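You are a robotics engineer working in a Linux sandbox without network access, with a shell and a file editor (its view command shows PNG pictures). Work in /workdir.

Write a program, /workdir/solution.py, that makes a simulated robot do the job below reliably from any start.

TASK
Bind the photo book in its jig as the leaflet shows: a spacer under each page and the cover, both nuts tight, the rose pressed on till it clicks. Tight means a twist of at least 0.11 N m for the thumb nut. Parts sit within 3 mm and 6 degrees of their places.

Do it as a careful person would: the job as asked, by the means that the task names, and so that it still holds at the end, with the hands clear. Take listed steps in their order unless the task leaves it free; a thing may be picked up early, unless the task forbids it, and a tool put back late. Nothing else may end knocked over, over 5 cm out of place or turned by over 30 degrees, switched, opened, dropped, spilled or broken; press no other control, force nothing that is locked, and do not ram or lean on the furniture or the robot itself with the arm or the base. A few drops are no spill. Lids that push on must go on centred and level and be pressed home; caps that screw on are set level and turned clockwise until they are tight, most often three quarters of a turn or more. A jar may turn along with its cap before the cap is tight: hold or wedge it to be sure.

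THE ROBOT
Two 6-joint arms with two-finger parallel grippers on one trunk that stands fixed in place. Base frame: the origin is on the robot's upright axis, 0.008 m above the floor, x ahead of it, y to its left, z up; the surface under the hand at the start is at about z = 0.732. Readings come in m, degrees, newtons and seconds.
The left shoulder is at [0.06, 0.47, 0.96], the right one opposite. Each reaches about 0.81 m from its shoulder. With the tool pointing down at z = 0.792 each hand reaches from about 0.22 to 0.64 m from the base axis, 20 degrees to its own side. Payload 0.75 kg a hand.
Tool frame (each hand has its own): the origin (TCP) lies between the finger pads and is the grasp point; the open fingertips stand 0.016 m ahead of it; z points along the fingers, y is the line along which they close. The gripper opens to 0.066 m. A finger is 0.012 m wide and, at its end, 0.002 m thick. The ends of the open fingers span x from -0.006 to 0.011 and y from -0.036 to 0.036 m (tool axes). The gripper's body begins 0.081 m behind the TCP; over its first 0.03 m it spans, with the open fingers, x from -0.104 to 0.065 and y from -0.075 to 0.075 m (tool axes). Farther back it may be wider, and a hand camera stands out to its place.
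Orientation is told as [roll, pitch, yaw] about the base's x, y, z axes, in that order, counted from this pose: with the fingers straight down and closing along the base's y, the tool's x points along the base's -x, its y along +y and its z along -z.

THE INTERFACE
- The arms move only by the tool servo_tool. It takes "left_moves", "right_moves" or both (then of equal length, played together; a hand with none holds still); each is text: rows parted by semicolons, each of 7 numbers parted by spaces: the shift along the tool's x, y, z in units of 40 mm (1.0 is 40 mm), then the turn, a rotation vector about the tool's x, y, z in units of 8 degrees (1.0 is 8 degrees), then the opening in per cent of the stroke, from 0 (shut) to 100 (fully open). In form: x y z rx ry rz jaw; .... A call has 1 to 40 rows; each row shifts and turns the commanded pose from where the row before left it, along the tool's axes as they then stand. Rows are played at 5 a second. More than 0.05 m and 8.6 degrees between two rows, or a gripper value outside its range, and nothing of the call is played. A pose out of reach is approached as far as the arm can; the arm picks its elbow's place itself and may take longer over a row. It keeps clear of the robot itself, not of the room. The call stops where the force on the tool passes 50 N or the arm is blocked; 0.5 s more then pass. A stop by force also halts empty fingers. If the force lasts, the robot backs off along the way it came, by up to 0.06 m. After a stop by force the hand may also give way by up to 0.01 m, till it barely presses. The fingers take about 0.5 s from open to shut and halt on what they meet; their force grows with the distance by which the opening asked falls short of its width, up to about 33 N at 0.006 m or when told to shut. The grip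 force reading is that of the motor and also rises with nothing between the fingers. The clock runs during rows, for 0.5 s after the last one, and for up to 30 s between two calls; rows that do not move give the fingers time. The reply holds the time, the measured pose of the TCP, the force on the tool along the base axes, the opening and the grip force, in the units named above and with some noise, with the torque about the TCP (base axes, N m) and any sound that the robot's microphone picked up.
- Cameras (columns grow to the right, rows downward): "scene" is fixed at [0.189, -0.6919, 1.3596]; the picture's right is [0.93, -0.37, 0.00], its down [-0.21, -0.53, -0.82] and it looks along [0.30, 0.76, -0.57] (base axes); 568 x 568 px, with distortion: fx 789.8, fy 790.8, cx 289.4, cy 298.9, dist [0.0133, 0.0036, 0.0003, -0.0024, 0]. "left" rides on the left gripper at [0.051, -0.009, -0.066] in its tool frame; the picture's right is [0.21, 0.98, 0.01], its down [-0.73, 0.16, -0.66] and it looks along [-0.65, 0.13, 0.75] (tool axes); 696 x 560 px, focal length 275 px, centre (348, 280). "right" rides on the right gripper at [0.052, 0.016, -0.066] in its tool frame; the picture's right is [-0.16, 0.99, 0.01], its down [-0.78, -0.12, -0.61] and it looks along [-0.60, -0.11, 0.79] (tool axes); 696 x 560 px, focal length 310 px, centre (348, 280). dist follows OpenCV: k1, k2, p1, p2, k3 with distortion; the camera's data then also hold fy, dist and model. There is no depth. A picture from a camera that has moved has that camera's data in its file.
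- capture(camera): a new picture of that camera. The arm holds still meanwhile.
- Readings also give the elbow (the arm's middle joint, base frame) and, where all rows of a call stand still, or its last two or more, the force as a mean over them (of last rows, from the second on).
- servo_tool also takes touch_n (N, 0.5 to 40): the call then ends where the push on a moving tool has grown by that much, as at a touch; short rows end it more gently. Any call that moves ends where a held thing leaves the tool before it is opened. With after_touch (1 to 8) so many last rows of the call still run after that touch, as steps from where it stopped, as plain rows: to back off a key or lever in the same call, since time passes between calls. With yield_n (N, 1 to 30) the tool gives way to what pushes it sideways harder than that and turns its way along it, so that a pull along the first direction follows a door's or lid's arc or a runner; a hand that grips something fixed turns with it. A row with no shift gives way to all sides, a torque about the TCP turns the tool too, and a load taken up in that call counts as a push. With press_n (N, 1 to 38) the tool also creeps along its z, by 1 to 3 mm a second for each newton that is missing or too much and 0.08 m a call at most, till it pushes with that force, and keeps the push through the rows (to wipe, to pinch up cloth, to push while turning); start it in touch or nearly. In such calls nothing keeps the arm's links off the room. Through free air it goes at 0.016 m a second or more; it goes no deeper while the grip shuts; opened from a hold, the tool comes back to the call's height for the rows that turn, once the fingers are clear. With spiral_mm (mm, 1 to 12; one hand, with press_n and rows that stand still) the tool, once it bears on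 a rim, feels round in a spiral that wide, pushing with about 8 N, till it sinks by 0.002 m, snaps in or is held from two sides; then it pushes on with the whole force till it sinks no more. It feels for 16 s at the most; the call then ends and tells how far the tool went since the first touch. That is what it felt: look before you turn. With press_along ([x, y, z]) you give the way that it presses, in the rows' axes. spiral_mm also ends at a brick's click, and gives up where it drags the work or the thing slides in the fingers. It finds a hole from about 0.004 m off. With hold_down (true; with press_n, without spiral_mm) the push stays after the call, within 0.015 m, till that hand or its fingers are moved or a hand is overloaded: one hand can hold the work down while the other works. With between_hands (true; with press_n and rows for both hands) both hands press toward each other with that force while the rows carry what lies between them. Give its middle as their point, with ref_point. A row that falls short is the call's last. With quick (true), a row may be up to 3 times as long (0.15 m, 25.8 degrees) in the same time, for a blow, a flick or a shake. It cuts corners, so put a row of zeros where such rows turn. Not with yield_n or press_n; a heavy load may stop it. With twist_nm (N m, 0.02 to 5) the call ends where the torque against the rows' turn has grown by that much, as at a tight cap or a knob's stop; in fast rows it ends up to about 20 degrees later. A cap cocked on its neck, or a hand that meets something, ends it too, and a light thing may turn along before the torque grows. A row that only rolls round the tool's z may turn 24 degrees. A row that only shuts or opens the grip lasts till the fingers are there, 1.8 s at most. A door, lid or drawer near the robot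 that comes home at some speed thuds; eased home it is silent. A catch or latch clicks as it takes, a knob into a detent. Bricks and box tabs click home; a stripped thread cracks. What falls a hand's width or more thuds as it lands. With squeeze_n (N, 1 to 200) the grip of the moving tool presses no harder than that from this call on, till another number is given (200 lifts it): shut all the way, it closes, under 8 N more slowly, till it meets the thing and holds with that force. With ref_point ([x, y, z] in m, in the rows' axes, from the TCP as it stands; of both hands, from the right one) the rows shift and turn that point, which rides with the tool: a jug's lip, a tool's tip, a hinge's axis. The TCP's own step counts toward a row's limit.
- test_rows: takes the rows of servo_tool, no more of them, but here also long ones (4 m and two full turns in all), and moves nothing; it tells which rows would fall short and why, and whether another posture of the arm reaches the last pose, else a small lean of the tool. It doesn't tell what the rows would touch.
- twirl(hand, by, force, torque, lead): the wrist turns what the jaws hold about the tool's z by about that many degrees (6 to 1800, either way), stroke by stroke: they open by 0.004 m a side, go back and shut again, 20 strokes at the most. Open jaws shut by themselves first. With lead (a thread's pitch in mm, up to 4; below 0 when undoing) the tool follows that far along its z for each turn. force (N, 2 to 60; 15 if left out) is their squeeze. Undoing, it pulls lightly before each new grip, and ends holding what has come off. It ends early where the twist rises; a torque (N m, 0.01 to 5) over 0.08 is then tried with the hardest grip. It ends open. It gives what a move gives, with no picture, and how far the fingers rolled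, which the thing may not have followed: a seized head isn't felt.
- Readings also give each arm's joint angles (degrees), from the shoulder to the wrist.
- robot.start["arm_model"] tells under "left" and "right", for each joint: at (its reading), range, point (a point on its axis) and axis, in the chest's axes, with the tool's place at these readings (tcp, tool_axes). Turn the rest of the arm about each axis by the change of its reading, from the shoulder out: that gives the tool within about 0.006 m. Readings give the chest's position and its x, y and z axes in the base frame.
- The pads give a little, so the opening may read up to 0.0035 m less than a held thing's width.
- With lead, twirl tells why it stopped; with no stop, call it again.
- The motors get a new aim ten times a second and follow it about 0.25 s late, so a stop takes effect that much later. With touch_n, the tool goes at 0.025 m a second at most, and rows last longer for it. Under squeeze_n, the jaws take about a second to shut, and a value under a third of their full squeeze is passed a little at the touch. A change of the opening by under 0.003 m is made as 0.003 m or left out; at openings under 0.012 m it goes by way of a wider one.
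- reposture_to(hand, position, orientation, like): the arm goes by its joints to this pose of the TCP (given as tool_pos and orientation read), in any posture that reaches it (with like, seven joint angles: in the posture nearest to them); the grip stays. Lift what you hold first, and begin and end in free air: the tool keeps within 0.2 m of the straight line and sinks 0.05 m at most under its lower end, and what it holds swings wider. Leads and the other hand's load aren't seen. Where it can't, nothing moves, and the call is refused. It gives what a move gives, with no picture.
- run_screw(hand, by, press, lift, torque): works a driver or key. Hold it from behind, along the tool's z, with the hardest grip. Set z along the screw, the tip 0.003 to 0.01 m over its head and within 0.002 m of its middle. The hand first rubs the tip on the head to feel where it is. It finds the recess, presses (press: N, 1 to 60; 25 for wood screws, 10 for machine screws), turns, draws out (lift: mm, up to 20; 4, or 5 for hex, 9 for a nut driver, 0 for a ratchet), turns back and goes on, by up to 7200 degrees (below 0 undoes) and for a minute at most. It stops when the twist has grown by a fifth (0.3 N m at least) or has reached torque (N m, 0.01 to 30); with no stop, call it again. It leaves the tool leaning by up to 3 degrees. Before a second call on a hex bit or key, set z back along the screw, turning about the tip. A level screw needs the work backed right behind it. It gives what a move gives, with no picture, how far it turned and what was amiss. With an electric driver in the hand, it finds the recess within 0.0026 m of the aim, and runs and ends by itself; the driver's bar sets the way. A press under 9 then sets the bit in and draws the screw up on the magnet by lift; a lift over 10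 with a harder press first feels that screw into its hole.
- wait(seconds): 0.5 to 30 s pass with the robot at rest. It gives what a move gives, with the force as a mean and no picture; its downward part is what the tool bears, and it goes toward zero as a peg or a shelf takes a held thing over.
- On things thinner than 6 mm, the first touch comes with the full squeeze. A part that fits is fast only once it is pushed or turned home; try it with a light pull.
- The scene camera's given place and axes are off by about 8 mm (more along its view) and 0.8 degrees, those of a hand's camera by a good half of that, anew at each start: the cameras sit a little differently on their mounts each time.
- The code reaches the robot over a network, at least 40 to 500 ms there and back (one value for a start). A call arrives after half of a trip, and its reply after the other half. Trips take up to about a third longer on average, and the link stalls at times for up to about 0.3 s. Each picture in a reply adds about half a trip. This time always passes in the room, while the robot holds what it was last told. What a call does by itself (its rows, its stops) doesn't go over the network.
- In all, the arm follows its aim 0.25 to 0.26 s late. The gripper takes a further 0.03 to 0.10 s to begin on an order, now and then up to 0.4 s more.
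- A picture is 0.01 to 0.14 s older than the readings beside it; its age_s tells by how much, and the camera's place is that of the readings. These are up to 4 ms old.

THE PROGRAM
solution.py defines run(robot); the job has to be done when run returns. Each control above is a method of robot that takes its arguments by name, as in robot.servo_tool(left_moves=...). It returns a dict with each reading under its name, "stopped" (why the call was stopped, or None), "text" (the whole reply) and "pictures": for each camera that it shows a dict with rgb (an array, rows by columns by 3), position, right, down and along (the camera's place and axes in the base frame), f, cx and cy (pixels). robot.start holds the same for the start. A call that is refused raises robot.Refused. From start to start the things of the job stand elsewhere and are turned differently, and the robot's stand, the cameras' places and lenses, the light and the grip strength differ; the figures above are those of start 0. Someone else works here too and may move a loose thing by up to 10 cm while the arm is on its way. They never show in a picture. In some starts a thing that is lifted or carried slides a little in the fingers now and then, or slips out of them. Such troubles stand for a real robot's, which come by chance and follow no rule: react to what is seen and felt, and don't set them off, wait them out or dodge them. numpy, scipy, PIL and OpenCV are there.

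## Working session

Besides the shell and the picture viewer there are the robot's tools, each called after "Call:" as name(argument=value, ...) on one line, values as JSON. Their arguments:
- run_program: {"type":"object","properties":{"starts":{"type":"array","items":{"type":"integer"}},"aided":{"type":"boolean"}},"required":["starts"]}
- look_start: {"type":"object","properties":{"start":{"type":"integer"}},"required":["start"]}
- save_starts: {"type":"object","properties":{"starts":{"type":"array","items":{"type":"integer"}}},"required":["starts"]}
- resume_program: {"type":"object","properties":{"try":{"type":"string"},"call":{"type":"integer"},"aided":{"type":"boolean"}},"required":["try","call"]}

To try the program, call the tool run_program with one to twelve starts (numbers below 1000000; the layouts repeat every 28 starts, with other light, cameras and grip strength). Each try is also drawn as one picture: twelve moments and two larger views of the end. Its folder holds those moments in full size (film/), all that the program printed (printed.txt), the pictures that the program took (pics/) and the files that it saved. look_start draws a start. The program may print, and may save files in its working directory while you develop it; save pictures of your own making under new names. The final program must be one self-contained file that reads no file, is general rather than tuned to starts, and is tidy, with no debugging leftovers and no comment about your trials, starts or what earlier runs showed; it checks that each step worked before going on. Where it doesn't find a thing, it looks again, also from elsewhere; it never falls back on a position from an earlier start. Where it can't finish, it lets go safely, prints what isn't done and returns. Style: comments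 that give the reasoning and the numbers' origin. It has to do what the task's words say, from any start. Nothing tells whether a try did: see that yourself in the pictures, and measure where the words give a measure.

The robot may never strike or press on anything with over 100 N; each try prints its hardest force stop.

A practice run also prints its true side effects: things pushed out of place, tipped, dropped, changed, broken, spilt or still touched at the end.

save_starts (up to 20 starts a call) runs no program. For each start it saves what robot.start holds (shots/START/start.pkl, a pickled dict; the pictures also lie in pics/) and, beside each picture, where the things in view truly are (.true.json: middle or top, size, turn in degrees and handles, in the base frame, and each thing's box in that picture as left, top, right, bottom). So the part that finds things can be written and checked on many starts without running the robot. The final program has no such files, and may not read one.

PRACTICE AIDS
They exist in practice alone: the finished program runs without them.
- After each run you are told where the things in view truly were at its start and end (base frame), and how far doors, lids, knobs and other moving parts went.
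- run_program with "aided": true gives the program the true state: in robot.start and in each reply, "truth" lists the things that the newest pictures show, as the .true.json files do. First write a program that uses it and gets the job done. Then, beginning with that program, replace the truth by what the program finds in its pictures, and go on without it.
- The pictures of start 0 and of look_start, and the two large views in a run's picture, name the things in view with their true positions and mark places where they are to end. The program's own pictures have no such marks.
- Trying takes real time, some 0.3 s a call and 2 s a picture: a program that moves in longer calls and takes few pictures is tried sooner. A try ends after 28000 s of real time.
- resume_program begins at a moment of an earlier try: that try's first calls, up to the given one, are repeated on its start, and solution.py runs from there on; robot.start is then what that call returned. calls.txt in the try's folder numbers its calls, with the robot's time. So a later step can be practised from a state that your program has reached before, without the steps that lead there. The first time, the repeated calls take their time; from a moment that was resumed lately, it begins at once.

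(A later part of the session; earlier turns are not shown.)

```bash
cd /workdir && sed -n 1,470p solution.py
```

```text
"""Binds the photo book: five spacers, four pages, the cover, two nuts and the rose.

The holes are only about a millimetre wider than the posts, while the arms' readings are
off by millimetres and degrees. So the program first looks round with both hand cameras and
works out, from the pictures alone, the joints' zero errors and the cameras' true mounts.
From then on every part is measured by fitting its edges to close pictures: on its rest, in
the fingers, and again on the book.

Lengths are in metres and angles in radians unless a name or a comment says otherwise.
A pose is a 4 x 4 matrix.
"""
from copy import deepcopy
from itertools import permutations, product

import cv2
import numpy as np
from scipy import fft, ndimage, sparse
from scipy.spatial import ConvexHull
from scipy.spatial.transform import Rotation

MM = 0.001
DEG = np.pi / 180
UP = np.array([0.0, 0.0, 1.0])


class Trouble(Exception):
    """A step did not work; the caller looks again and tries anew."""


# ------------------------------------------------------------------------------- poses

def rot(vector):
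    return cv2.Rodrigues(np.asarray(vector, float))[0]


def rx(a):
    return rot([a, 0, 0])


def ry(a):
    return rot([0, a, 0])


def rz(a):
    return rot([0, 0, a])


def turn_of(R):
    return Rotation.from_matrix(R).as_rotvec()


def pose(p=(0, 0, 0), R=np.eye(3)):
    T = np.eye(4)
    T[:3, :3], T[:3, 3] = R, p
    return T


def inv(T):
    return pose(-T[:3, 3] @ T[:3, :3], T[:3, :3].T)


def put(T, points):
    """Points of T's own frame, told in the frame that T is told in."""
    return np.asarray(points) @ T[:3, :3].T + T[:3, 3]


def nudged(T, step):
    """T shifted by step[:3] and turned about its own origin by step[3:6]."""
    return pose(T[:3, 3] + step[:3], rot(step[3:6]) @ T[:3, :3])


def gap(A, B):
    """The step that takes pose A to pose B."""
    return np.r_[B[:3, 3] - A[:3, 3], turn_of(B[:3, :3] @ A[:3, :3].T)]


def raised(T, height):
    return pose(UP * height) @ T


def heading(T):
    return np.arctan2(T[1, 0], T[0, 0])


def lean(T):
    return np.arccos(np.clip(T[2, 2], -1, 1))


def levelled(T):
    return pose(T[:3, 3], rz(heading(T)))


def wrap(angle):
    return (angle + np.pi) % (2 * np.pi) - np.pi


def norm(v):
    return np.linalg.norm(v, axis=-1)


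# -------------------------------------------------------------------------- kinematics

class Chain:
    """One arm: waist, shoulder, elbow and a wrist whose three axes meet in a point."""

    KINK = np.arctan2(0.06, 0.30)       # the upper arm's bend, as arm_model's points show it
    FLANGE = ry(90 * DEG)

    def __init__(self, start, side):
        model = start["arm_model"][side]
        chest = pose(start["chest position"], np.array(start["chest axes"]).T)
        points = put(chest, model["point"])
        self.first = chest @ pose(model["tcp"], rot(turn_of(np.array(model["tool_axes"]).T)))
        self.shoulder = points[1]
        self.upper = norm(points[3] - points[1])
        self.fore = norm(points[5] - points[3])
        self.hand = norm(self.first[:3, 3] - points[5])
        self.given_mount = inv(self.first) @ given_pose(start["pictures"][side])
        # Six joint zero errors, the camera mount's error, the sag of shoulder, elbow and
        # wrist under the arm's own weight, and a shift of the whole arm.
        self.errors = np.zeros(18)

    def links(self, q):
        """A point on each joint's axis, the axes, and the tool's pose."""
        waist = rz(q[0])
        elbow = self.shoulder + (waist @ ry(q[1] + self.KINK))[:, 2] * self.upper
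        fore = waist @ ry(q[1] + q[2] - 90 * DEG) @ rx(q[3])
        wrist = elbow + fore[:, 0] * self.fore
        R = fore @ ry(q[4]) @ rx(q[5]) @ self.FLANGE
        points = np.array([self.shoulder, self.shoulder, elbow, wrist, wrist, wrist])
        axes = np.array([UP, waist[:, 1], waist[:, 1], fore[:, 0], fore[:, 1], R[:, 2]])
        return points, axes, pose(wrist + R[:, 2] * self.hand, R)

    def forward(self, q):
        return self.links(q)[2]

    def jacobian(self, q):
        points, axes, T = self.links(q)
        return np.c_[np.cross(axes, T[:3, 3] - points), axes].T

    def backward(self, T):
        """Joint angles (elbow up, wrist bent down) for a tool pose, or for an array of them.

        A pose beyond reach gives a stretched elbow, which is outside the ranges in use.
        """
        w = T[..., :3, 3] - T[..., :3, 2] * self.hand - self.shoulder
        c = np.clip((norm(w) ** 2 - self.upper ** 2 - self.fore ** 2) / (2 * self.upper * self.fore), -1, 1)
        bend = np.arccos(c)
        q0 = np.arctan2(w[..., 1], w[..., 0])
        q1 = (np.arctan2(norm(w[..., :2]), w[..., 2]) - self.KINK
              - np.arctan2(self.fore * np.sin(bend), self.upper + self.fore * c))
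        q2 = bend + self.KINK
        fore = Rotation.from_euler("ZY", np.stack([q0, q1 + q2 - 90 * DEG], -1).reshape(-1, 2))
        M = fore.inv().as_matrix().reshape(w.shape + (3,)) @ T[..., :3, :3] @ self.FLANGE.T
        return np.stack([q0, q1, q2, np.arctan2(M[..., 1, 0], -M[..., 2, 0]),
                         np.arccos(np.clip(M[..., 0, 0], -1, 1)), np.arctan2(M[..., 0, 1], M[..., 0, 2])], -1)

    def misreading(self, q, errors):
        """True joint angles less those read: zero errors, and sag by the hand's lever."""
        points, axes, T = self.links(q)
        arm = T[:3, 3] - T[:3, 2] * self.hand / 2 - points
        lever = arm[:, 0] * axes[:, 1] - arm[:, 1] * axes[:, 0]
        return errors[:6] + lever * errors[[12, 12, 13, 14, 14, 14]]

    def tool(self, q, errors=None):
        """Where the tool truly is when the joints read q."""
        errors = self.errors if errors is None else errors
        return pose(errors[15:]) @ self.forward(q + self.misreading(q, errors))

    def mount(self, errors=None):
        return nudged(self.given_mount, (self.errors if errors is None else errors)[6:12])

    def camera(self, q, errors=None):
        return self.tool(q, errors) @ self.mount(errors)

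    def reading(self, T, like=None):
        """What the joints read when the tool truly is at T. Many poses share the sag of posture like."""
        q = self.backward(pose(-self.errors[15:]) @ T)
        return q - self.misreading(q - self.errors[:6] if like is None else like, self.errors)


# ---------------------------------------------------------------------------- pictures

def given_pose(picture):
    axes = np.c_[picture["right"], picture["down"], picture["along"]]
    return pose(picture["position"], rot(turn_of(axes)))


# One finger in the tool's frame, its pad at y = 0 (mm, traced from pictures of the hand).
FINGER = np.array([[-2, 0, 16.5], [7.8, 0, 16.5], [-2, 2.6, 16.5], [7.8, 2.6, 16.5],
                   [-41, 10, -85], [21, 6, -45], [-41, 48, -85], [22, 29, -45], [19, 22, -26]]) * MM


class View:
    """A hand camera's picture, with the joint angles that it was taken at."""

    def __init__(self, chain, picture, opening):
        self.chain, self.opening = chain, opening
        self.f = picture["f"]
        self.centre = np.array([picture["cx"], picture["cy"]]) - 0.5
        self.rgb = np.ascontiguousarray(picture["rgb"], np.uint8)
        if "dist" in picture:
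            K = np.array([[self.f, 0, self.centre[0]], [0, self.f, self.centre[1]], [0, 0, 1]])
            lens = K.copy()
            lens[1, 1] = picture["fy"]
            self.rgb = cv2.undistort(self.rgb, lens, np.array(picture["dist"], float), None, K)
        self.q = chain.backward(given_pose(picture) @ inv(chain.given_mount))
        self.place()

    def place(self, slip=np.zeros(6)):
        """Works out the camera's pose, and the pixels that the fingers leave free."""
        self.T = nudged(self.chain.camera(self.q), slip)
        self.tool = self.T @ inv(self.chain.mount())
        self.free = np.ones(self.rgb.shape[:2], np.uint8)
        for side in (1, -1):
            self.hide(put(self.tool, (FINGER + [0, self.opening / 2, 0]) * [1, side, 1]))
        self.field = edge_field(self.rgb, self.free, 1.5)

    def hide(self, corners):
        """Leaves out the pixels that a convex body covers."""
        points = put(inv(self.T), corners)
        pixels = points[:, :2] / np.maximum(points[:, 2:], 2 * MM) * self.f + self.centre
        hull = cv2.convexHull(pixels.round().astype(np.int32))
        cv2.fillConvexPoly(self.free, hull, 0)
        cv2.polylines(self.free, [hull], True, 0, 5)

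    def pixels(self, points):
        p = put(inv(self.T), points)
        depth = p[..., 2:]
        return np.where(depth > 5 * MM, p[..., :2] / np.maximum(depth, MM) * self.f + self.centre, -99)

    def sees(self, pixels):
        return sample(self.free, pixels, cv2.INTER_NEAREST) > 0


def sample(image, pixels, how=cv2.INTER_LINEAR):
    grid = pixels if pixels.ndim == 3 else pixels[None]
    values = cv2.remap(image, grid.astype(np.float32), None, how)
    return values if pixels.ndim == 3 else values[0]


def level_grid(low, high, step, z):
    """Points of a level plane; the first index runs along x, the second along y."""
    x, y = np.meshgrid(np.arange(low[0], high[0], step), np.arange(low[1], high[1], step), indexing="ij")
    return np.stack([x, y, np.full_like(x, z)], -1)


# ------------------------------------------------------------------------- calibration

TABLE_GUESS = 0.732                     # the task's figure; good to a centimetre or two
BENCH = np.array([0.12, -0.48]), np.array([0.74, 0.44])     # what lies between the arms


def shared_points(views):
    """Marks on the table that two pictures share: (picture, pixel) twice, and a rough place.

    The pictures are first laid flat on the table by the readings, so that a mark looks the
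    same from every side and lies within a few centimetres of its partner.
    """
    step = 0.7 * MM
    grid = level_grid(*BENCH, step, TABLE_GUESS + 0.015)
    sift, found = cv2.SIFT_create(900, contrastThreshold=0.02), []
    for view in views:
        pixels = view.pixels(grid)
        sight = view.T[:3, 3] - grid
        usable = view.sees(pixels) & (sight[..., 2] > 0.5 * norm(sight))
        flat = sample(cv2.cvtColor(view.rgb, cv2.COLOR_RGB2GRAY), pixels)
        marks = sift.detect(flat, cv2.erode(usable.astype(np.uint8), np.ones((11, 11))))
        marks = list({m.pt: m for m in marks if m.size < 16}.values())
        for mark in marks:
            mark.angle = 0
        marks, looks = sift.compute(flat, marks)
        found.append((grid[0, 0] + step * np.reshape([(m.pt[1], m.pt[0], 0) for m in marks], (-1, 3)), looks))
    which, pixels, places = [], [], []
    for i, (here, looks) in enumerate(found):
        for j, (there, others) in enumerate(found[:i]):
            if min(len(here), len(there)) < 10:
                continue
            near = (norm(here[:, None] - there) < 0.07).astype(np.uint8)
            pairs = np.reshape([(m[0].queryIdx, m[0].trainIdx)
                                for m in cv2.BFMatcher().knnMatch(looks, others, 2, near)
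                                if len(m) == 2 and m[0].distance < 0.7 * m[1].distance], (-1, 2))
            if len(pairs) < 10:
                continue
            agree = cv2.findHomography(here[pairs[:, 0], :2] / MM, there[pairs[:, 1], :2] / MM, cv2.RANSAC, 5)[1]
            if agree is None or agree.sum() < 10:
                continue
            for a, b in pairs[agree.ravel() > 0]:
                which.append((i, j))
                pixels.append((views[i].pixels(here[a]), views[j].pixels(there[b])))
                places.append((here[a] + there[b]) / 2)
    return np.array(which), np.array(pixels), np.array(places)


def calibrate(chains, views):
    """Bundle adjustment over both arms' errors. Returns the marks' places."""
    which, pixels, X = shared_points(views)
    if len(X) < 200:
        raise Trouble("the pictures share too few marks to calibrate the arms")
    n, size = len(views), len(chains[0].errors)
    shared = size * len(chains)
    # Spreads: the task's figures for joints and mounts. Each picture may besides be a
    # little off by itself, being up to 0.14 s older than its readings.
    arm_spread = [1 * DEG] + [3 * DEG] * 5 + [8 * MM] * 3 + [0.4 * DEG] * 3 + [1 * DEG, 2 * DEG, 5 * DEG] + [3 * MM] * 3
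    stiff = 1 / np.array(arm_spread * len(chains) + ([0.15 * MM] * 3 + [0.04 * DEG] * 3) * n) ** 2
    x = np.r_[np.concatenate([c.errors for c in chains]), np.zeros(6 * n)]
    focal = np.array([v.f for v in views])[which][..., None]
    rays = (pixels - np.array([v.centre for v in views])[which]) / focal
    for blur in (30, 20, 10, 6, 4, 2, 2, 1, 1, 0.5, 0.5, 0.3, 0.3, 0.3, 0.3, 0.3):
        cameras, D = [], np.c_[np.zeros((6 * n, shared)), np.eye(6 * n)]
        for i, view in enumerate(views):
            at = size * chains.index(view.chain)
            errors = x[at:at + size]
            T = view.chain.camera(view.q, errors)
            for k, e in enumerate(np.eye(size) * 1e-5):
                D[6 * i:6 * i + 6, at + k] = gap(T, view.chain.camera(view.q, errors + e)) / 1e-5
            cameras.append(nudged(T, x[shared + 6 * i:]))
        C = np.array(cameras)[which]
        d = X[:, None] - C[..., :3, 3]
        Y = np.einsum("nki,nkij->nkj", d, C[..., :3, :3])
        depth = np.maximum(Y[..., 2:], 0.02)
        miss = (Y[..., :2] / depth - rays) * focal
        P = np.concatenate([np.broadcast_to(np.eye(2), (len(X), 2, 2, 2)), -(Y[..., :2] / depth)[..., None]], -1)
        error = norm(miss.reshape(-1, 4))
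        weight = (1 / np.hypot(1, error / blur) / 0.3)[:, None, None]       # marks are good to 0.3 px
        JX = (P * (focal / depth * weight)[..., None]) @ C[..., :3, :3].swapaxes(-1, -2)
        JC = np.zeros((len(X), 4, 12))
        for k in (0, 1):
            JC[:, 2 * k:2 * k + 2, 6 * k:6 * k + 6] = np.concatenate([-JX[:, k], np.cross(JX[:, k], d[:, k, None])], -1)
        JX, r = JX.reshape(-1, 4, 3), (miss * weight).reshape(-1, 4, 1)
        # Each mark's place is eliminated on its own, which leaves a small dense system.
        solve_x = np.linalg.inv(JX.swapaxes(1, 2) @ JX + np.eye(3)) @ JX.swapaxes(1, 2)
        rest = np.eye(4) - JX @ solve_x
        columns = np.repeat((6 * which[..., None] + np.arange(6)).reshape(-1, 1, 12), 4, 1)
        A = sparse.csr_matrix(((rest @ JC).ravel(), columns.ravel(), np.arange(4 * len(X) + 1) * 12),
                              shape=(4 * len(X), 6 * n))
        step = -np.linalg.solve(D.T @ (A.T @ A).toarray() @ D + np.diag(stiff),
                                D.T @ (A.T @ (rest @ r).ravel()) + stiff * x)
        X = X - (solve_x @ (r + JC @ (D @ step)[columns[:, 0], None]))[..., 0]
        x = x + step
    for k, chain in enumerate(chains):
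        chain.errors = x[size * k:size * (k + 1)]
    for i, view in enumerate(views):
        view.place(x[shared + 6 * i:])
    if np.median(error) > 0.6:
        raise Trouble("the pictures do not agree with any calibration of the arms")
    return X[error < 0.5]


# ------------------------------------------------------------- shapes and edge fitting

class Shape:
    """The edges of a part: upright boxes and cylinders, given in mm.

    A box is (x, y, half length, half width, bottom, top, shade), a cylinder is
    (x, y, radius, bottom, top, shade). Where bottom equals top it is only an outline.
    Shade is 1 for what is lighter than its surroundings, -1 for darker, 0 for either.
    """

    def __init__(self, boxes=(), cylinders=()):
        self.boxes, self.cylinders = list(boxes), list(cylinders)
        rows = []                       # point, tangent, outward, shade, > 0 on top and < 0 at the bottom
        for x, y, a, b, bottom, top, shade in boxes:
            for out, reach, half in (((1, 0), a, b), ((-1, 0), a, b), ((0, 1), b, a), ((0, -1), b, a)):
                for t in np.linspace(1 - half, half - 1, int(4 + half / 2.5)):
                    for z in {bottom, top}:
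                        rows.append([x + out[0] * reach - out[1] * t, y + out[1] * reach + out[0] * t, z,
                                     -out[1], out[0], 0, *out, 0, shade, 2 * z - bottom - top])
        for x, y, r, bottom, top, shade in cylinders:
            for a in np.linspace(0, 2 * np.pi, int(12 + 2.5 * r), endpoint=False):
                c, s = np.cos(a), np.sin(a)
                for z in {bottom, top}:
                    rows.append([x + r * c, y + r * s, z, -s, c, 0, c, s, 0, shade, 2 * z - bottom - top])
        self.rows = np.array(rows, float)

    def edges(self, eye):
        """The rows that can be seen from eye (mm, in the part's frame)."""
        low = self.rows[:, 2].min()
        if eye[2] < low / 2:            # a spacer on its edge, or a nut on its side, looks the same from below
            rows = self.edges([eye[0], eye[1], low - eye[2]])
            rows[:, 2] = low - rows[:, 2]
            return rows
        facing = np.sum((eye - self.rows[:, :3]) * self.rows[:, 6:9], 1) > 0
        rows = self.rows.copy()
        rows[facing & (rows[:, 10] > 0), 9] = 0         # beyond this edge lies the part's own side
        grazing = eye[2] < 0.2 * norm(eye) and rows[facing, 10].any()      # then a flat print shows nothing
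        rows = [rows[facing & (rows[:, 10] != 0) if grazing else facing | (rows[:, 10] >= 0)]]
        for x, y, r, bottom, top, shade in self.cylinders:
            away = np.hypot(eye[0] - x, eye[1] - y)
            if top > bottom and away > 1.5 * r:
                for a in np.arctan2(eye[1] - y, eye[0] - x) + np.array([1, -1]) * np.arccos(r / away):
                    c, s = np.cos(a), np.sin(a)
                    rows.append([[x + r * c, y + r * s, z, 0, 0, 1, c, s, 0, shade, 0]
                                 for z in np.arange(bottom + 0.5, top, 2)])
        return np.vstack(rows)

    def distance(self, points):
        """How far points (mm) are from the part; for one in it or under it, below 0."""
        solids = ([(x, y, a, b, 0, top) for x, y, a, b, _, top, _ in self.boxes]
                  + [(x, y, 0, 0, r, top) for x, y, r, _, top, _ in self.cylinders])
        found = []
        for x, y, a, b, r, top in solids:
            d = abs(points[..., :2] - [x, y]) - [a, b]
            beside, above = norm(np.maximum(d, 0)) + np.minimum(d.max(-1), 0) - r, points[..., 2] - top
            found.append(np.where(above > 0, np.hypot(np.maximum(beside, 0), above), beside))
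        return np.min(found, 0)


def find_edges(view, shape, T, scale, reach):
    """Seeks the picture's edge across each edge point of the shape, up to reach (m) away.

    Gives the points, their normals in the picture, where along these the edges lie (px),
    how far that is from the shape (px), and how clear each edge is (0 to 1).
    """
    rows = shape.edges(put(inv(T), view.T[:3, 3]) / (MM * scale))
    at, ahead, out = (view.pixels(put(T, (rows[:, :3] + d) * MM * scale))
                      for d in (0, rows[:, 3:6] / 10, rows[:, 6:9] / 10))
    seen = view.sees(at)
    rows, at, tangent, out = rows[seen], at[seen], (ahead - at)[seen], (out - at)[seen]
    if len(rows) == 0:
        return None
    tangent /= norm(tangent)[:, None] + 1e-9
    normal = tangent[:, ::-1] * [1, -1]
    normal *= np.where(np.sum(normal * out, 1) < 0, -1, 1)[:, None]
    span = max(1.5, reach * view.f / norm(view.T[:3, 3] - T[:3, 3]))
    steps = np.arange(-int(2 * span) - 3, int(2 * span) + 4) / 2
    line = at[:, None] + steps[:, None] * normal[:, None]
    profile = sum(sample(view.rgb, line + k * tangent[:, None]).astype(float) for k in (-1.5, -0.5, 0.5, 1.5)) / 4
    slope = profile[:, 2:] - profile[:, :-2]
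    steep = norm(slope) / np.sqrt(3)
    # An edge between two dark things counts for more than the same step between light ones.
    strength = steep / np.sqrt((profile[:, 1:-1].mean(-1) + 15) / 128)
    shade = rows[:, 9:10] * (reach > 0.8 * MM)      # it only guides the search, since glare can reverse it
    peak = ((steep[:, 1:-1] >= steep[:, 2:]) & (steep[:, 1:-1] > steep[:, :-2])
            & (slope[:, 1:-1].sum(-1) * shade <= 0) & view.sees(line)[:, 2:-2])
    merit = peak * np.minimum(strength[:, 1:-1], 25) * np.exp(-(steps[2:-2] / span) ** 2)
    i, k = np.arange(len(rows)), merit.argmax(1) + 1
    a, b, c = steep[i, k - 1], steep[i, k], steep[i, k + 1]
    off = steps[k + 1] + np.clip((a - c) / np.minimum(a - 2 * b + c, -1e-6) / 4, -0.25, 0.25)
    clear = np.clip((strength[i, k] - 2) / 5, 0, 1) * peak[i, k - 1]        # the grain is 1 to 2 levels
    return rows[:, :3] * MM, normal, np.sum(normal * at, 1) + off, off, clear


class Fit:
    """A shape's pose, refined until its edges lie on those of the pictures.

    spread tells how far the pose may be from its first guess, along and about the part's own
    axes, and in scale. matched is the share of the edge points in view that found an edge;
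    quality is the same, but less if little of the shape is in view.
    """

    def __init__(self, views, shape, T, scale, spread, reaches=(4, 2.5, 1.5, 1, 0.7)):
        guess, first_scale = T, scale
        axes = np.eye(7)
        axes[:3, :3] = axes[3:6, 3:6] = T[:3, :3]
        prior = axes @ np.diag(1 / np.square(spread)) @ axes.T
        for reach in reaches:
            found = [(v, find_edges(v, shape, T, scale, reach * MM)) for v in views]
            for soften in (1, 0.5, 0.25):
                H, g = prior.copy(), prior @ np.r_[gap(guess, T), scale - first_scale]
                for view, edges in found:
                    if edges is None:
                        continue
                    points, normal, target, _, clear = edges
                    arm = points @ T[:3, :3].T
                    p = put(inv(view.T), arm * scale + T[:3, 3])
                    flat = np.sum(normal * p[:, :2], 1) / p[:, 2]
                    miss = flat * view.f + normal @ view.centre - target
                    J = (np.c_[normal, -flat] * view.f / p[:, 2:]) @ view.T[:3, :3].T
                    J = np.c_[J, np.cross(arm * scale, J), np.sum(J * arm, 1)]
```

```bash
cd /workdir && cat src/d_arm.py src/e_survey.py
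```

```text
# ------------------------------------------------------------------------------ motion

DOWN = np.diag([-1.0, 1.0, -1.0])       # the tool's axes at roll = pitch = yaw = 0
STROKE = 66 * MM
ROUNDING = np.array([0.03 * MM] * 3 + [0.03 * DEG] * 3)     # readings come in 0.1 mm and 0.1 degrees
# Joint ranges, a little inside arm_model's, and clear of the stretched elbow and wrist.
LOWEST = np.array([-150, -40, 24, -150, 12, -172]) * DEG
HIGHEST = np.array([150, 69, 150, 150, 122, 172]) * DEG
STEADY_ELBOW = 45 * DEG                 # any straighter, and the rows' scatter makes the hand bob by millimetres
ROLL_FRICTION = 0.035                   # N m that the wrist reads when it rolls freely

# The gripper's outermost points in the tool's frame: motor housing, rail and camera.
BODY = np.array([[x, y * s, z] for s in (1, -1) for x, y, z in (
    (-98, 21, -95), (-108, 21, -120), (-65, 21, -90), (-35, 75, -75), (20, 75, -75), (70, 28, -66))]) * MM
TIPS = np.array([[-1.7, 0, 16.2], [8.1, 0, 16.2]]) * MM     # the corners of a fingertip
BEAM_FRONT, BEAM_TOP = 0.18, 0.89       # the beam under the shoulders (by test_rows), and room for open fingers


def tool_axes(yaw, tilt):
    """Fingers down, then leant about the line they close along; tilt > 0 raises the camera."""
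    return rz(yaw) @ DOWN @ ry(tilt)


def room(q):
    """How far a posture is from the nearest end of a joint's range; below 0 it is past it."""
    return np.minimum(q - LOWEST, HIGHEST - q).min(-1)


class Slack:
    """Kalman filter for the play between each joint's aim and its reading.

    Friction holds a soft joint still until its aim is some way off: (aim - reading) lies in
    a band, and at the band's edge while the joint turns. At the shoulder that band is worth
    2 cm of height. A motor's torque tells where in the band its joint stands. The state is
    the bands' middles, their half widths, the chance error of the pose last commanded, and
    the places in the bands where the torques read zero, six numbers each.
    """

    # Figures of this type of arm, from sweeping each joint to and fro.
    SCATTER = np.array([0.44 * MM] * 3 + [0.18 * DEG] * 3)          # its repeatability
    HALF = np.array([0.16, 0.88, 0.38, 0.14, 0.2, 0.14]) * DEG
    WIDEST = HALF * [2, 1.1, 1.35, 1.3, 1.3, 2]                     # more than that is contact, not friction
    SOFT = np.array([0, 0.27, 0.35, 1.2, 0.64, 0]) * DEG            # per N m
    TORQUE_DOUBT = np.array([9, 0.1, 0.06, 0.02, 0.045, 9]) * DEG   # waist and roll drown in noise

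    def __init__(self):
        self.x = np.r_[np.zeros(6), self.HALF, np.zeros(12)]
        self.P = np.diag(np.r_[1.5 * self.HALF, 0.2 * self.HALF, self.SCATTER, 0.3 * self.HALF] ** 2)

    def age(self, travel, kept):
        """The bands drift as the posture changes (rad); a move keeps a share of the chance error."""
        keep = np.r_[np.ones(12), kept, np.ones(6)]
        drift = np.r_[self.HALF * [0.1, 0.3, 0.3, 0.3, 0.5, 0.3], self.HALF * 0.05, np.zeros(6), self.HALF * 0.05]
        fresh = travel * drift ** 2 + (1 - keep ** 2) * np.tile(self.SCATTER, 4) ** 2
        self.x *= keep
        self.P = self.P * np.outer(keep, keep) + np.diag(fresh)

    def learn(self, lag, ways, torques, to_joints):
        """ways is 1 or -1 for each joint that was last dragged forward or back, else 0."""
        one, none = np.eye(6), np.zeros((6, 6))
        rounding = (to_joints * ROUNDING) @ (to_joints * ROUNDING).T
        doubt = rounding + np.diag(self.TORQUE_DOUBT ** 2)
        self.weigh(np.c_[one, none, to_joints, one], lag - self.SOFT * torques, doubt)
        place = (lag - self.x[:6] - to_joints @ self.x[12:18]) / self.x[6:12]
        ways = np.where(abs(place) > 1, np.sign(place), ways)
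        used = (ways * place > 0.6) | ((ways != 0) & (self.SOFT == 0))
        doubt = rounding + np.diag((0.3 * np.minimum(self.HALF, 0.3 * DEG)) ** 2)
        self.weigh(np.c_[one, np.diag(ways), to_joints, none][used], lag[used], doubt[used][:, used])
        self.x[6:12] = np.clip(self.x[6:12], 0.4 * self.HALF, self.WIDEST)

    def weigh(self, H, measured, doubt):
        S = H @ self.P @ H.T + doubt
        gain = np.linalg.solve(S, H @ self.P).T
        self.x += gain @ (measured - H @ self.x)
        self.P -= gain @ S @ gain.T


class Arm:
    """Moves one arm so that its readings, not its commands, arrive where they should."""

    def __init__(self, robot, side):
        self.robot, self.side = robot, side
        self.sign = 1 if side == "left" else -1
        self.chain = Chain(robot.start, side)
        self.slack, self.dice, self.heard = Slack(), np.random.default_rng(0), ""
        self.read(robot.start)
        self.command, self.jaw = self.chain.forward(self.q), self.opening
        self.leaflet = np.array([-1, 0, 0, 1.0])        # its plane, once that has been seen

    def read(self, reply):
        axes = Rotation.from_euler("xyz", reply[self.side + "_orientation"], degrees=True).as_matrix()
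        self.q = self.chain.backward(pose(reply[self.side + "_tool_pos"], axes @ DOWN))
        self.opening = reply[self.side + "_opening"]
        self.heard += str(reply.get("heard", ""))
        self.reply = reply
        if "heard" in reply: log('  HEARD',reply['heard'],reply['t']) #DBG

    @property
    def T(self):
        return self.chain.tool(self.q)

    @property
    def aim(self):
        return self.chain.backward(self.command)

    def torques(self):
        """The motors' torques. The torque reading sums up the wrist's; the force then gives the rest."""
        J = self.chain.jacobian(self.q)
        force = -np.array(self.reply[self.side + "_contact_force"])
        wrist = -np.linalg.solve(J[3:, 3:], self.reply[self.side + "_torque"])
        return J.T @ np.r_[force, np.linalg.solve(J[3:, 3:].T, wrist - J[:3, 3:].T @ force)]

    def twist(self):
        """The torque against a clockwise turn about the vertical, from the roll joint, whose friction is least."""
        return (self.torques()[5] - ROLL_FRICTION) / np.linalg.solve(self.chain.jacobian(self.q)[3:, 3:], -UP)[2]

    def play(self, poses):
        """Sends commanded poses as rows, which the robot takes to 0.1 mm and 0.01 degrees."""
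        rows, before = [], []
        for T in poses:
            step = gap(self.command, T)
            for left in range(1 + int(max(norm(step[:3]) / (44 * MM), norm(step[3:]) / (8 * DEG))), 0, -1):
                before.append(self.command)
                move = inv(self.command) @ T
                shift = np.round(move[:3, 3] / left / MM, 1)
                turn = np.round(turn_of(move[:3, :3]) / left / DEG, 2)
                self.command = self.command @ pose(shift * MM, rot(turn * DEG))
                numbers = [*shift / 40, *turn / 8, np.clip(100 * self.jaw / STROKE, 0, 100)]
                rows.append(" ".join(f"{n:.5f}" for n in numbers))
        for first in range(0, len(rows), 40):
            moves = {self.side + "_moves": ";".join(rows[first:first + 40])}
            try:
                self.read(self.robot.servo_tool(**moves))
            except self.robot.Refused as refusal:
                self.command = before[first]
                raise Trouble(f"a move was refused: {refusal}") from refusal
            CALLS[0]+=1 #DBG
            if self.reply["stopped"] or "out of reach" in self.reply["text"]:
                self.command = self.chain.forward(self.q)       # the robot starts anew from here
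                raise Trouble(f"the {self.side} arm stopped short: {self.reply['stopped'] or 'out of reach'}")

    def follow(self, path, learn=True, force=0):
        """Leads the readings along a path of postures, each aim ahead by its joint's play.

        With a force it bears down meanwhile. Each joint gets just its share of that, or the
        hand would slide outward.
        """
        # Every row scatters anew, which shakes a slow joint ahead by about that scatter.
        to_joints = np.linalg.inv(self.chain.jacobian(path[-1]))
        shaken = np.minimum(norm(to_joints * Slack.SCATTER), 0.6 * self.slack.x[6:12])
        middle, half = self.slack.x[:6], self.slack.x[6:12] - shaken
        first, last, lag, ways, poses = self.q, self.q, middle, np.zeros(6), []
        for q in path:
            turning = abs(q - last) > 0.05 * DEG
            ways = np.where(turning, np.sign(q - last), ways)
            lag = np.where(turning, middle + ways * half, lag)
            last = np.where(turning, q, last)
            poses.append(self.chain.forward(q + lag - force * Slack.SOFT * self.chain.jacobian(q)[2]))
        self.slack.age(norm((last - first)[:3]) + norm((last - first)[3:]) / 4, np.zeros(6))
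        self.play(poses + poses[-1:])
        if learn:
            self.slack.learn(self.aim - self.q, ways * (Slack.SOFT > 0), self.torques(), to_joints)

    def posture(self, T):
        q = self.chain.reading(T)
        if room(q) < min(room(self.q), 0) - 3 * DEG:
            raise Trouble(f"a pose is out of the {self.side} arm's reach")
        return q

    def travel(self, T):
        """Goes a long way to a true pose, turning about the vertical so that a held part stays level."""
        here, q = self.T, self.posture(T)
        R = T[:3, :3] @ here[:3, :3].T
        unwound = (q - self.q) @ [1, 0, 0, -0.5, 0, -1]     # the way round that the wrist's range allows
        yaw = unwound + wrap(np.arctan2(R[1, 0] - R[0, 1], R[0, 0] + R[1, 1]) - unwound)
        step = np.r_[T[:3, 3] - here[:3, 3], turn_of(rz(-yaw) @ R)]

        def ways(bows, shares):
            straight = [nudged(nudged(here, s * step), np.r_[0, 0, 0, UP * s * yaw]) for s in shares]
            poses = np.array([straight] * len(bows))
            poses[..., :3, 3] += bows[:, None] * np.sin(np.pi * shares)[:, None]
            return poses

        # The way bows aside, no farther than it takes to stay in reach and clear of the walls.
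        bows = np.array([far * rz(k * 30 * DEG)[0] for far in np.arange(0, 0.27, 0.02) for k in range(12)])
        poses = ways(bows, np.linspace(0, 1, 30))
        margins = [(room(self.chain.reading(poses, q)) / DEG, 2), (self.from_walls(poses) / (4 * MM), 6)]
        short = sum(np.maximum(min(m[0, 0], m[0, -1], enough) - m.min(1), 0) for m, enough in margins)
        bow = bows[np.argmin(short + 5 * norm(bows))]
        rows = max((norm(step[:3]) + 2 * norm(bow)) / (25 * MM), np.max(abs(q - self.q)) / (5 * DEG))
        if norm(bow): log('      bow',bow/MM,'%.1f'%short.min()) #DBG
        self.follow([self.chain.reading(P) for P in ways(bow[None], eased(rows))[0]])

    def from_walls(self, T):
        """How far the gripper is from the leaflet and from the robot's own beam, for one pose or many."""
        points = np.r_[BODY, TIPS[:1]] @ T[..., :3, :3].swapaxes(-1, -2) + T[..., None, :3, 3]
        beam = np.maximum(points[..., 0] - BEAM_FRONT, points[..., 2] - BEAM_TOP)
        return np.minimum(beam, points @ self.leaflet[:3] + self.leaflet[3]).min(-1)

    def glide(self, T, learn=True):
        """Goes straight to a true pose, to a millimetre or two."""
        here, step = self.T, gap(self.T, T)
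        shares = eased(max(norm(step[:3]) / (8 * MM), norm(step[3:]) / (4 * DEG)))
        self.follow([self.posture(nudged(here, s * step)) for s in shares], learn)

    def nudge(self, T, learn=True):
        """One small correction toward a true pose.

        It only shifts the command, since a turn would add its own scatter. Shifts are tried
        on many likely versions of the joints' play, and the one that does best is sent.
        """
        J = self.chain.jacobian(self.q)
        to_joints, wanted = np.linalg.inv(J), gap(self.T, T)
        self.slack.age(0.01, np.repeat([0.45, 0.995], 3))
        x = self.dice.multivariate_normal(np.zeros(24), self.slack.P, 40, check_valid="ignore")
        x = self.slack.x + np.r_[x, -x]
        pull = self.aim - self.q - x[:, :6] - x[:, 12:18] @ to_joints.T
        weights = np.array([1, 1, 0.4, 15 * MM, 15 * MM, 35 * MM])     # a turn counts by its lever
        best = self.dice.normal(size=(20, 3)) * [4 * MM, 4 * MM, 10 * MM] + wanted[:3]
        for _ in range(6):
            shifts = self.dice.multivariate_normal(best.mean(0), 2 * np.cov(best.T), 250, check_valid="ignore")
            drive = pull + (shifts @ to_joints[:, :3].T)[:, None]
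            moved = drive - np.clip(drive, -x[:, 6:12], x[:, 6:12])
            best = shifts[np.argsort(np.sum(((moved @ J.T - wanted) * weights) ** 2, (1, 2)))[:20]]
        before = self.q
        self.play([nudged(self.command, np.r_[best[0], 0, 0, 0])] * 2)
        if learn:
            dragged = abs(self.q - before) > 0.02 * DEG + 4.5 * norm(to_joints * ROUNDING)
            self.slack.learn(self.aim - self.q, np.sign(self.q - before) * dragged, self.torques(), to_joints)

    def home_in(self, T, within, points=((0, 0, 0),), tries=12, height=1.5 * MM):
        """Nudges until these points of the tool's frame are that near their places, seen from above."""
        before, held = deepcopy(self.slack), 0
        for count in range(tries + 1):
            miss, level = put(self.T, points) - put(T, points), self.T[2, 3]
            if norm(miss[:, :2]).max() < within and abs(miss[:, 2].mean()) < height:
                log('      home',count,gap(T,self.T)/U) #DBG
                return
            if count == tries or held == 3:
                break
            if count % 4 == 1 and norm(gap(self.T, T)[3:]) > 0.9 * DEG:
                self.glide(T)
            else:
                self.nudge(T)
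            held = held + 1 if self.T[2, 3] > max(level - 0.3 * MM, T[2, 3] + 2 * MM) else 0
        log('      nohome',held,gap(T,self.T)/U) #DBG
        if miss[:, 2].mean() > height:  # something holds the hand up, which must not be learnt as friction
            self.slack = before

    def bear_down(self, q, force):
        """Pushes straight down at posture q, with at least that force."""
        torques = -force * self.chain.jacobian(q)[2]
        lag = self.slack.x[:6] + np.clip(torques / 0.2, -1, 1) * self.slack.x[6:12] + Slack.SOFT * torques
        self.play([self.chain.forward(q + lag)] * 2)

    def set_jaw(self, width):
        self.jaw = min(width, STROKE)
        self.play([self.command])

    def look(self):
        reply = self.robot.capture(camera=self.side)
        self.heard += str(reply.get("heard", ""))
        CALLS[0]+=1 #DBG
        return View(self.chain, reply["pictures"][self.side], self.opening)


def eased(rows):
    """Shares of a move, from above 0 to 1, that begin and end slowly so that nothing swings over."""
    return (1 - np.cos(np.linspace(0, np.pi, 6 + int(rows))[1:])) / 2


# ------------------------------------------------------------------------------ survey

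# Looks for the calibration: the spot looked at (x, and y toward the arm's own side), the
# hand's yaw and tilt in degrees, and the camera's height. They turn every wrist joint widely,
# which tells the errors apart, and together they cover the bench.
LOOKS = [(0.42, 0.05, 20, 5, 0.32), (0.45, 0.18, -10, 10, 0.28), (0.45, 0.05, -50, 25, 0.20),
         (0.50, 0.10, -105, 25, 0.26), (0.36, 0.05, -90, 5, 0.18), (0.33, 0.20, 20, 25, 0.26),
         (0.42, 0.05, 50, 0, 0.18), (0.42, 0.15, 100, 25, 0.20), (0.35, 0.05, 150, 5, 0.20),
         (0.50, 0.15, 170, 25, 0.24)]


def park(arm):
    rest = pose([0.3, 0.45 * arm.sign, 1.0], DOWN)
    if norm(gap(arm.T, rest)[:3]) > 0.05:
        arm.travel(rest)


def look_at(arm, x, y, yaw, tilt, height, farthest=0.47):
    """A picture of a spot from above, or from as near there as the arm stands steadily.

    The hand stays short of x = farthest, where the leaflet may stand.
    """
    poses, strays = [], []
    for turn, far, way in product((0, -15, 15, -30, 30), np.arange(0, 0.2, 0.02), np.arange(0, 360, 45) * DEG):
        R = tool_axes((turn - arm.sign * yaw) * DEG, tilt * DEG)
        sight = R @ [-0.3, 0, 1]
        eye = [x, y, TABLE_GUESS + 0.01] + sight * height / sight[2] + far * rz(way)[0]
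        poses.append(pose(eye - R @ arm.chain.given_mount[:3, 3], R))
        strays.append(far + abs(turn) * MM)
    poses = np.array(poses)
    q = arm.chain.reading(poses, arm.q)
    margins = [room(q) / DEG - 5, (q[:, 2] - STEADY_ELBOW) / DEG,
               arm.from_walls(poses) / MM - 30, (farthest - poses[:, 0, 3]) / MM]
    arm.travel(poses[np.argmax(np.minimum(margins, 0).sum(0) - 20 * np.array(strays))])
    return arm.look()


def survey(arms, dice):
    """Pictures of the whole bench, from slightly different places each time."""
    views = []
    for arm, other in (arms, arms[::-1]):
        park(other)
        arm.jaw, (dx, dy) = STROKE, dice.uniform(-0.01, 0.01, 2)
        views += [look_at(arm, x + dx, (y + dy) * arm.sign, *rest) for x, y, *rest in LOOKS]
    return views
```

```bash
cd /workdir && cat src/k_job.py; cd runs/052_start716085; ls pics | tail -40 | tr '\n' ' '; ls film
```

```text
# --------------------------------------------------------------------------------- job

# A fit to a picture that does not show what was expected may also end in a numerical error.
MISHAPS = (Trouble, ValueError, IndexError, ArithmeticError, cv2.error)


class Job:
    """Takes the steps in order, and after any trouble looks how things stand and tries again."""

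    def __init__(self, robot):
        self.arms = [Arm(robot, side) for side in ("right", "left")]
        self.bench, self.hands, self.doubts = None, {}, []
        self.dice = np.random.default_rng(0)

    def persist(self, step, *about, tries=7):
        for _ in range(tries):
            try:
                return step(*about)
            except MISHAPS as trouble:
                print(f"Looking again, since {trouble}.")
                log('  TROUBLE',step.__name__,trouble) #DBG
                self.recover()
        raise Trouble(f"{tries} tries at it failed")

    def recover(self):
        """Gets both hands empty and aloft; what one still holds goes back where it came from."""
        for hand in self.hands.values():
            for remedy in (hand.release, hand.rise, hand.put_back) * 2:
                try:
                    remedy()
                except MISHAPS as trouble:
                    print(f"Also, {trouble}.")
                    log('  ALSO',trouble) #DBG

    def use(self, arm):
        for other in self.arms:
            if other is not arm:
                park(other)
        return self.hands[arm]

    def get_bearings(self):
        """Calibrates the arms, finds the parts, and returns the pages' order."""
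        views = survey(self.arms, self.dice)
        self.bench = Bench(views, calibrate([arm.chain for arm in self.arms], views))
        self.hands = {arm: Hand(arm, self.bench) for arm in self.arms}
        for arm in self.arms[::-1]:
            self.use(arm)
            views.append(look_at_leaflet(arm, self.bench))
        keep(self,views) #DBG
        order, plane = read_leaflet(views, self.bench)
        for arm in self.arms:
            arm.leaflet = plane
        return order

    def look_round(self, spot):
        """Close pictures of a spot from several sides, by the nearer arm."""
        arm = min(self.arms, key=lambda a: norm(a.chain.shoulder - spot))
        self.use(arm).rise()
        arm.jaw = STROKE
        views, height = [], 0.17 + self.bench.table - TABLE_GUESS
        for dx, dy, yaw in ((-0.05, 0, -20), (0, 0.05, -90), (0.03, -0.02, -130), (-0.02, -0.05, -70)):
            x, y = spot[:2] + [dx, dy * arm.sign] + self.dice.normal(size=2) * 0.01
            views.append(look_at(arm, x, y, yaw, 25, height, self.bench.book[0, 3] + 0.07))
        for v in views: snap(v,'round') #DBG
        return views

    def search(self, name):
        """The loose parts of that name. A lost one is sought where it was, then over the whole bench."""
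        bench = self.bench

        def parts():
            return [p for p in bench.loose if p.name == name]

        def seek(views):
            for height in {12, bench.height + 12}:      # on a rest or the mat, or fallen on the book
                bench.update(views, kind_of(name), height * MM, [p.T for p in parts()])

        for part in parts():
            if part.lost:
                seek(self.inspect() if bench.on_book(part) else self.look_round(part.T[:3, 3]))
        bench.loose = [p for p in bench.loose if not (p.lost and p.name == name)]
        if not parts():
            seek(survey(self.arms, self.dice))
        return parts()

    def inspect(self):
        """Pictures of the book from several sides. If they show it out of its jig, it is first put back."""
        bench, board = self.bench, self.bench.board
        for _ in range(4):
            views = self.look_round(board.T[:3, 3])
            of_board = deepcopy(views)
            for view in of_board:
                bench.hide_all_above(board, view)
            fit = refit(of_board, board.kind, board.T, bench.scale, [3, 3, 2, 2, 2, 6])
            log('  inspect',gap(board.T,fit.T)/U,'q%.2f'%fit.quality,'seat',gap(bench.seat,fit.T@inv(board.seat))/U) #DBG
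            page_on_top = any(p.kind == "page" and bench.on_book(p) for p in bench.loose)
            if fit.quality < LEAST_QUALITY[board.kind] or (page_on_top and fit.T[2, 3] > board.T[2, 3] + 4 * MM):
                return views            # a loose part covers it, or the page on top has been taken for it
            # What was last seen of its parts may be from before or after the book moved.
            for part in bench.bound[bench.bound.index(board):]:
                part.T = raised(bench.book @ part.seat, np.clip(bench.proud(part), 0, 5 * MM) * (part.kind in ROUND))
            board.snags = board.snags[-2:]
            bench.shift_book(fit.T @ inv(board.seat))
            if bench.book_seated():
                bench.shift_book(levelled(bench.book))
                return views
            move = Move(bench, self.arms, board, bench.seat @ board.seat, self.dice)
            log('  RESEAT cost %.1f'%move.cost) #DBG
            if move.cost >= NEVER:
                return views            # a loose part is in the way
            hand = self.use(move.arm)
            hand.pick(board, move.grip)
            hand.put_down(move.to, measure=False)
        raise Trouble("the book does not go back into its jig")

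    def clear_ground(self, stack):
        """Fetches a nut or the rose from behind the jig, where the stack would later bar the way."""
        future = self.bench.with_stack(stack)
        for name in ROUND:
            for part in self.search(name):
                if Move(future, self.arms, part, future.place(name), self.dice).cost > AWKWARD:
                    self.set_aside(part, future.place(name))

    def set_aside(self, part, goal):
        """Puts a part down elsewhere, where it lies well for its goal. Tells whether there is such a spot."""
        move = Move(self.bench, self.arms, part, goal, self.dice, must_stop=True)
        if move.cost < NEVER:
            self.carry_out(move)
        return move.cost < NEVER

    def loosen(self, name, cost):
        """Shoves a flat part of that name, if that promises more than taking it as it lies, at this cost."""
        def best(parts):
            plans = [(Shove if name == "spacer" else Push)(self.bench, self.arms, p) for p in parts]
            return min((p for p in plans if p.cost < min(cost, NEVER)), key=lambda p: p.cost, default=None)

        if name in ROUND or cost < AWKWARD or not best(self.search(name)):
            return False
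        for part in self.search(name):
            part.lost = True            # they may have shifted as their neighbours were taken
        plan = best(self.search(name))
        if plan and not any(self.set_aside(other, self.bench.place(other.kind)) for other in plan.in_way):
            log('shove',name,plan.arm.side,'cost %.1f'%plan.cost,plan.part.leans,plan.part.T[:3,3]/MM,plan.shift/MM,'tilt %.0f'%(180-lean(plan.tool)/DEG)) #DBG
            plan.part.shoves += 1
            self.use(plan.arm).shove(plan)
        return True

    def mount(self, name):
        """Brings a part to its place on the book, putting it down on the way if need be."""
        bench = self.bench
        for _ in range(6):
            parts = self.search(name)
            for part in filter(bench.in_place, parts):
                bench.bind(part)
                return part
            if not parts:
                raise Trouble(f"no {name} part is to be seen")
            # A book that has left its jig can only be put back once nothing lies on it.
            fallen = list(filter(bench.on_book, parts))
            must_stop = bool(fallen) and not bench.book_seated()
            move = min((Move(bench, self.arms, p, bench.place(p.kind), self.dice, must_stop) for p in fallen or parts),
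                       key=lambda m: m.cost)
            if self.loosen(name, move.cost - move.least):
                continue
            if move.cost >= NEVER:
                move.part.lost = True
                raise Trouble(f"no hand can take the {name} part as it seems to lie")
            self.carry_out(move)
        raise Trouble(f"the {name} part does not sit in its place")

    def carry_out(self, move):
        log(move.part.name,move.arm.side,'cost %.1f'%move.cost,'STOP'*move.stop,move.part.T[:3,3]/MM,'tilt %.0f'%(180-lean(move.grip)/DEG),'u %.0f'%(move.grip[0,3]/MM),'t',move.arm.reply['t']) #DBG
        hand = self.use(move.arm)
        in_doubt = move.part.mishaps or not self.bench.book_seated()
        if not move.stop and (in_doubt or not hand.see_book(hand.look_over_posts(move.tool))):
            self.inspect()
            self.use(move.arm)
        move.part.mishaps += 1
        hand.pick(move.part, move.grip)
        hand.hold = hand.hold @ inv(move.twin)
        if move.stop:
            hand.put_down(move.to)
            move.part.mishaps = 0
        else:
            hand.thread(move.slant)

    def tighten(self, nut):
        self.inspect()
        stroke = Stroke(self.bench, self.arms, nut)
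        log('tighten',stroke.arm.side,'tilt %.0f'%(180-lean(stroke.grip)/DEG),'span %.0f'%((stroke.first-stroke.last)/DEG),'t',stroke.arm.reply['t']) #DBG
        twist = self.use(stroke.arm).turn_nut(nut, stroke)
        log('  twist %.3f proud %.2f'%(twist,self.bench.proud(nut)/MM)) #DBG
        if twist < TIGHT / 2 or self.bench.proud(nut) > 2 * MM:
            raise Trouble("the nut is not tight on the cover")
        if twist < TIGHT:               # it is as tight as this grip can make it
            self.doubts.append(f"the pads slip on a nut at about {twist:.2f} N m")

    def press(self, rose):
        arm = min(self.arms, key=lambda a: norm(a.T[:3, 3] - rose.T[:3, 3]))
        self.use(arm).press_rose(rose)
        log('  rose proud %.2f'%(self.bench.proud(rose)/MM)) #DBG
        if "snap" not in arm.heard:
            raise Trouble("the rose has not clicked")


def run(robot):
    job, todo = Job(robot), ["the whole book"]
    try:
        order = job.persist(job.get_bearings, tries=3)
        todo = [name for board in order + ["cover"] for name in ("spacer", board)] + ["nut", "nut", "rose"]
        job.persist(job.clear_ground, todo[:-2])
        while todo:
            save(job,todo) #DBG
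            part = job.persist(job.mount, todo[0])
            if part.kind in ROUND:
                job.persist(job.tighten if part.kind == "nut" else job.press, part, tries=4)
            todo.pop(0)
        job.persist(job.inspect)
        nuts = f"but {' and '.join(job.doubts)}" if job.doubts else "and both nuts are tight"
        print(f"The book is bound, the rose has clicked, {nuts}.")
    except Trouble as trouble:
        print(f"Not done: {', '.join(todo) or 'putting the book back into its jig'} ({trouble}).")
    for arm in job.arms:
        try:
            park(arm)
        except MISHAPS as trouble:
            print(f"Not parked: {trouble}.")

065_right.json 065_right.png 067_right.json 067_right.png 070_right.json 070_right.png 075_right.json 075_right.png 079_right.json 079_right.png 102_right.json 102_right.png 112_right.json 112_right.png 116_left.json 116_left.png 118_left.json 118_left.png 121_left.json 121_left.png 123_left.json 123_left.png 126_left.json 126_left.png 128_left.json 128_left.png 133_left.json 133_left.png 137_left.json 137_left.png 145_left.json 145_left.png 148_left.json 148_left.png 150_left.json 150_left.png 153_left.json 153_left.png 155_left.json 155_left.png 00_0s.png
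01_21s.png
02_49s.png
03_64s.png
04_88s.png
05_133s.png
06_161s.png
07_188s.png
08_227s.png
09_259s.png
10_315s.png
11_355s.png
```

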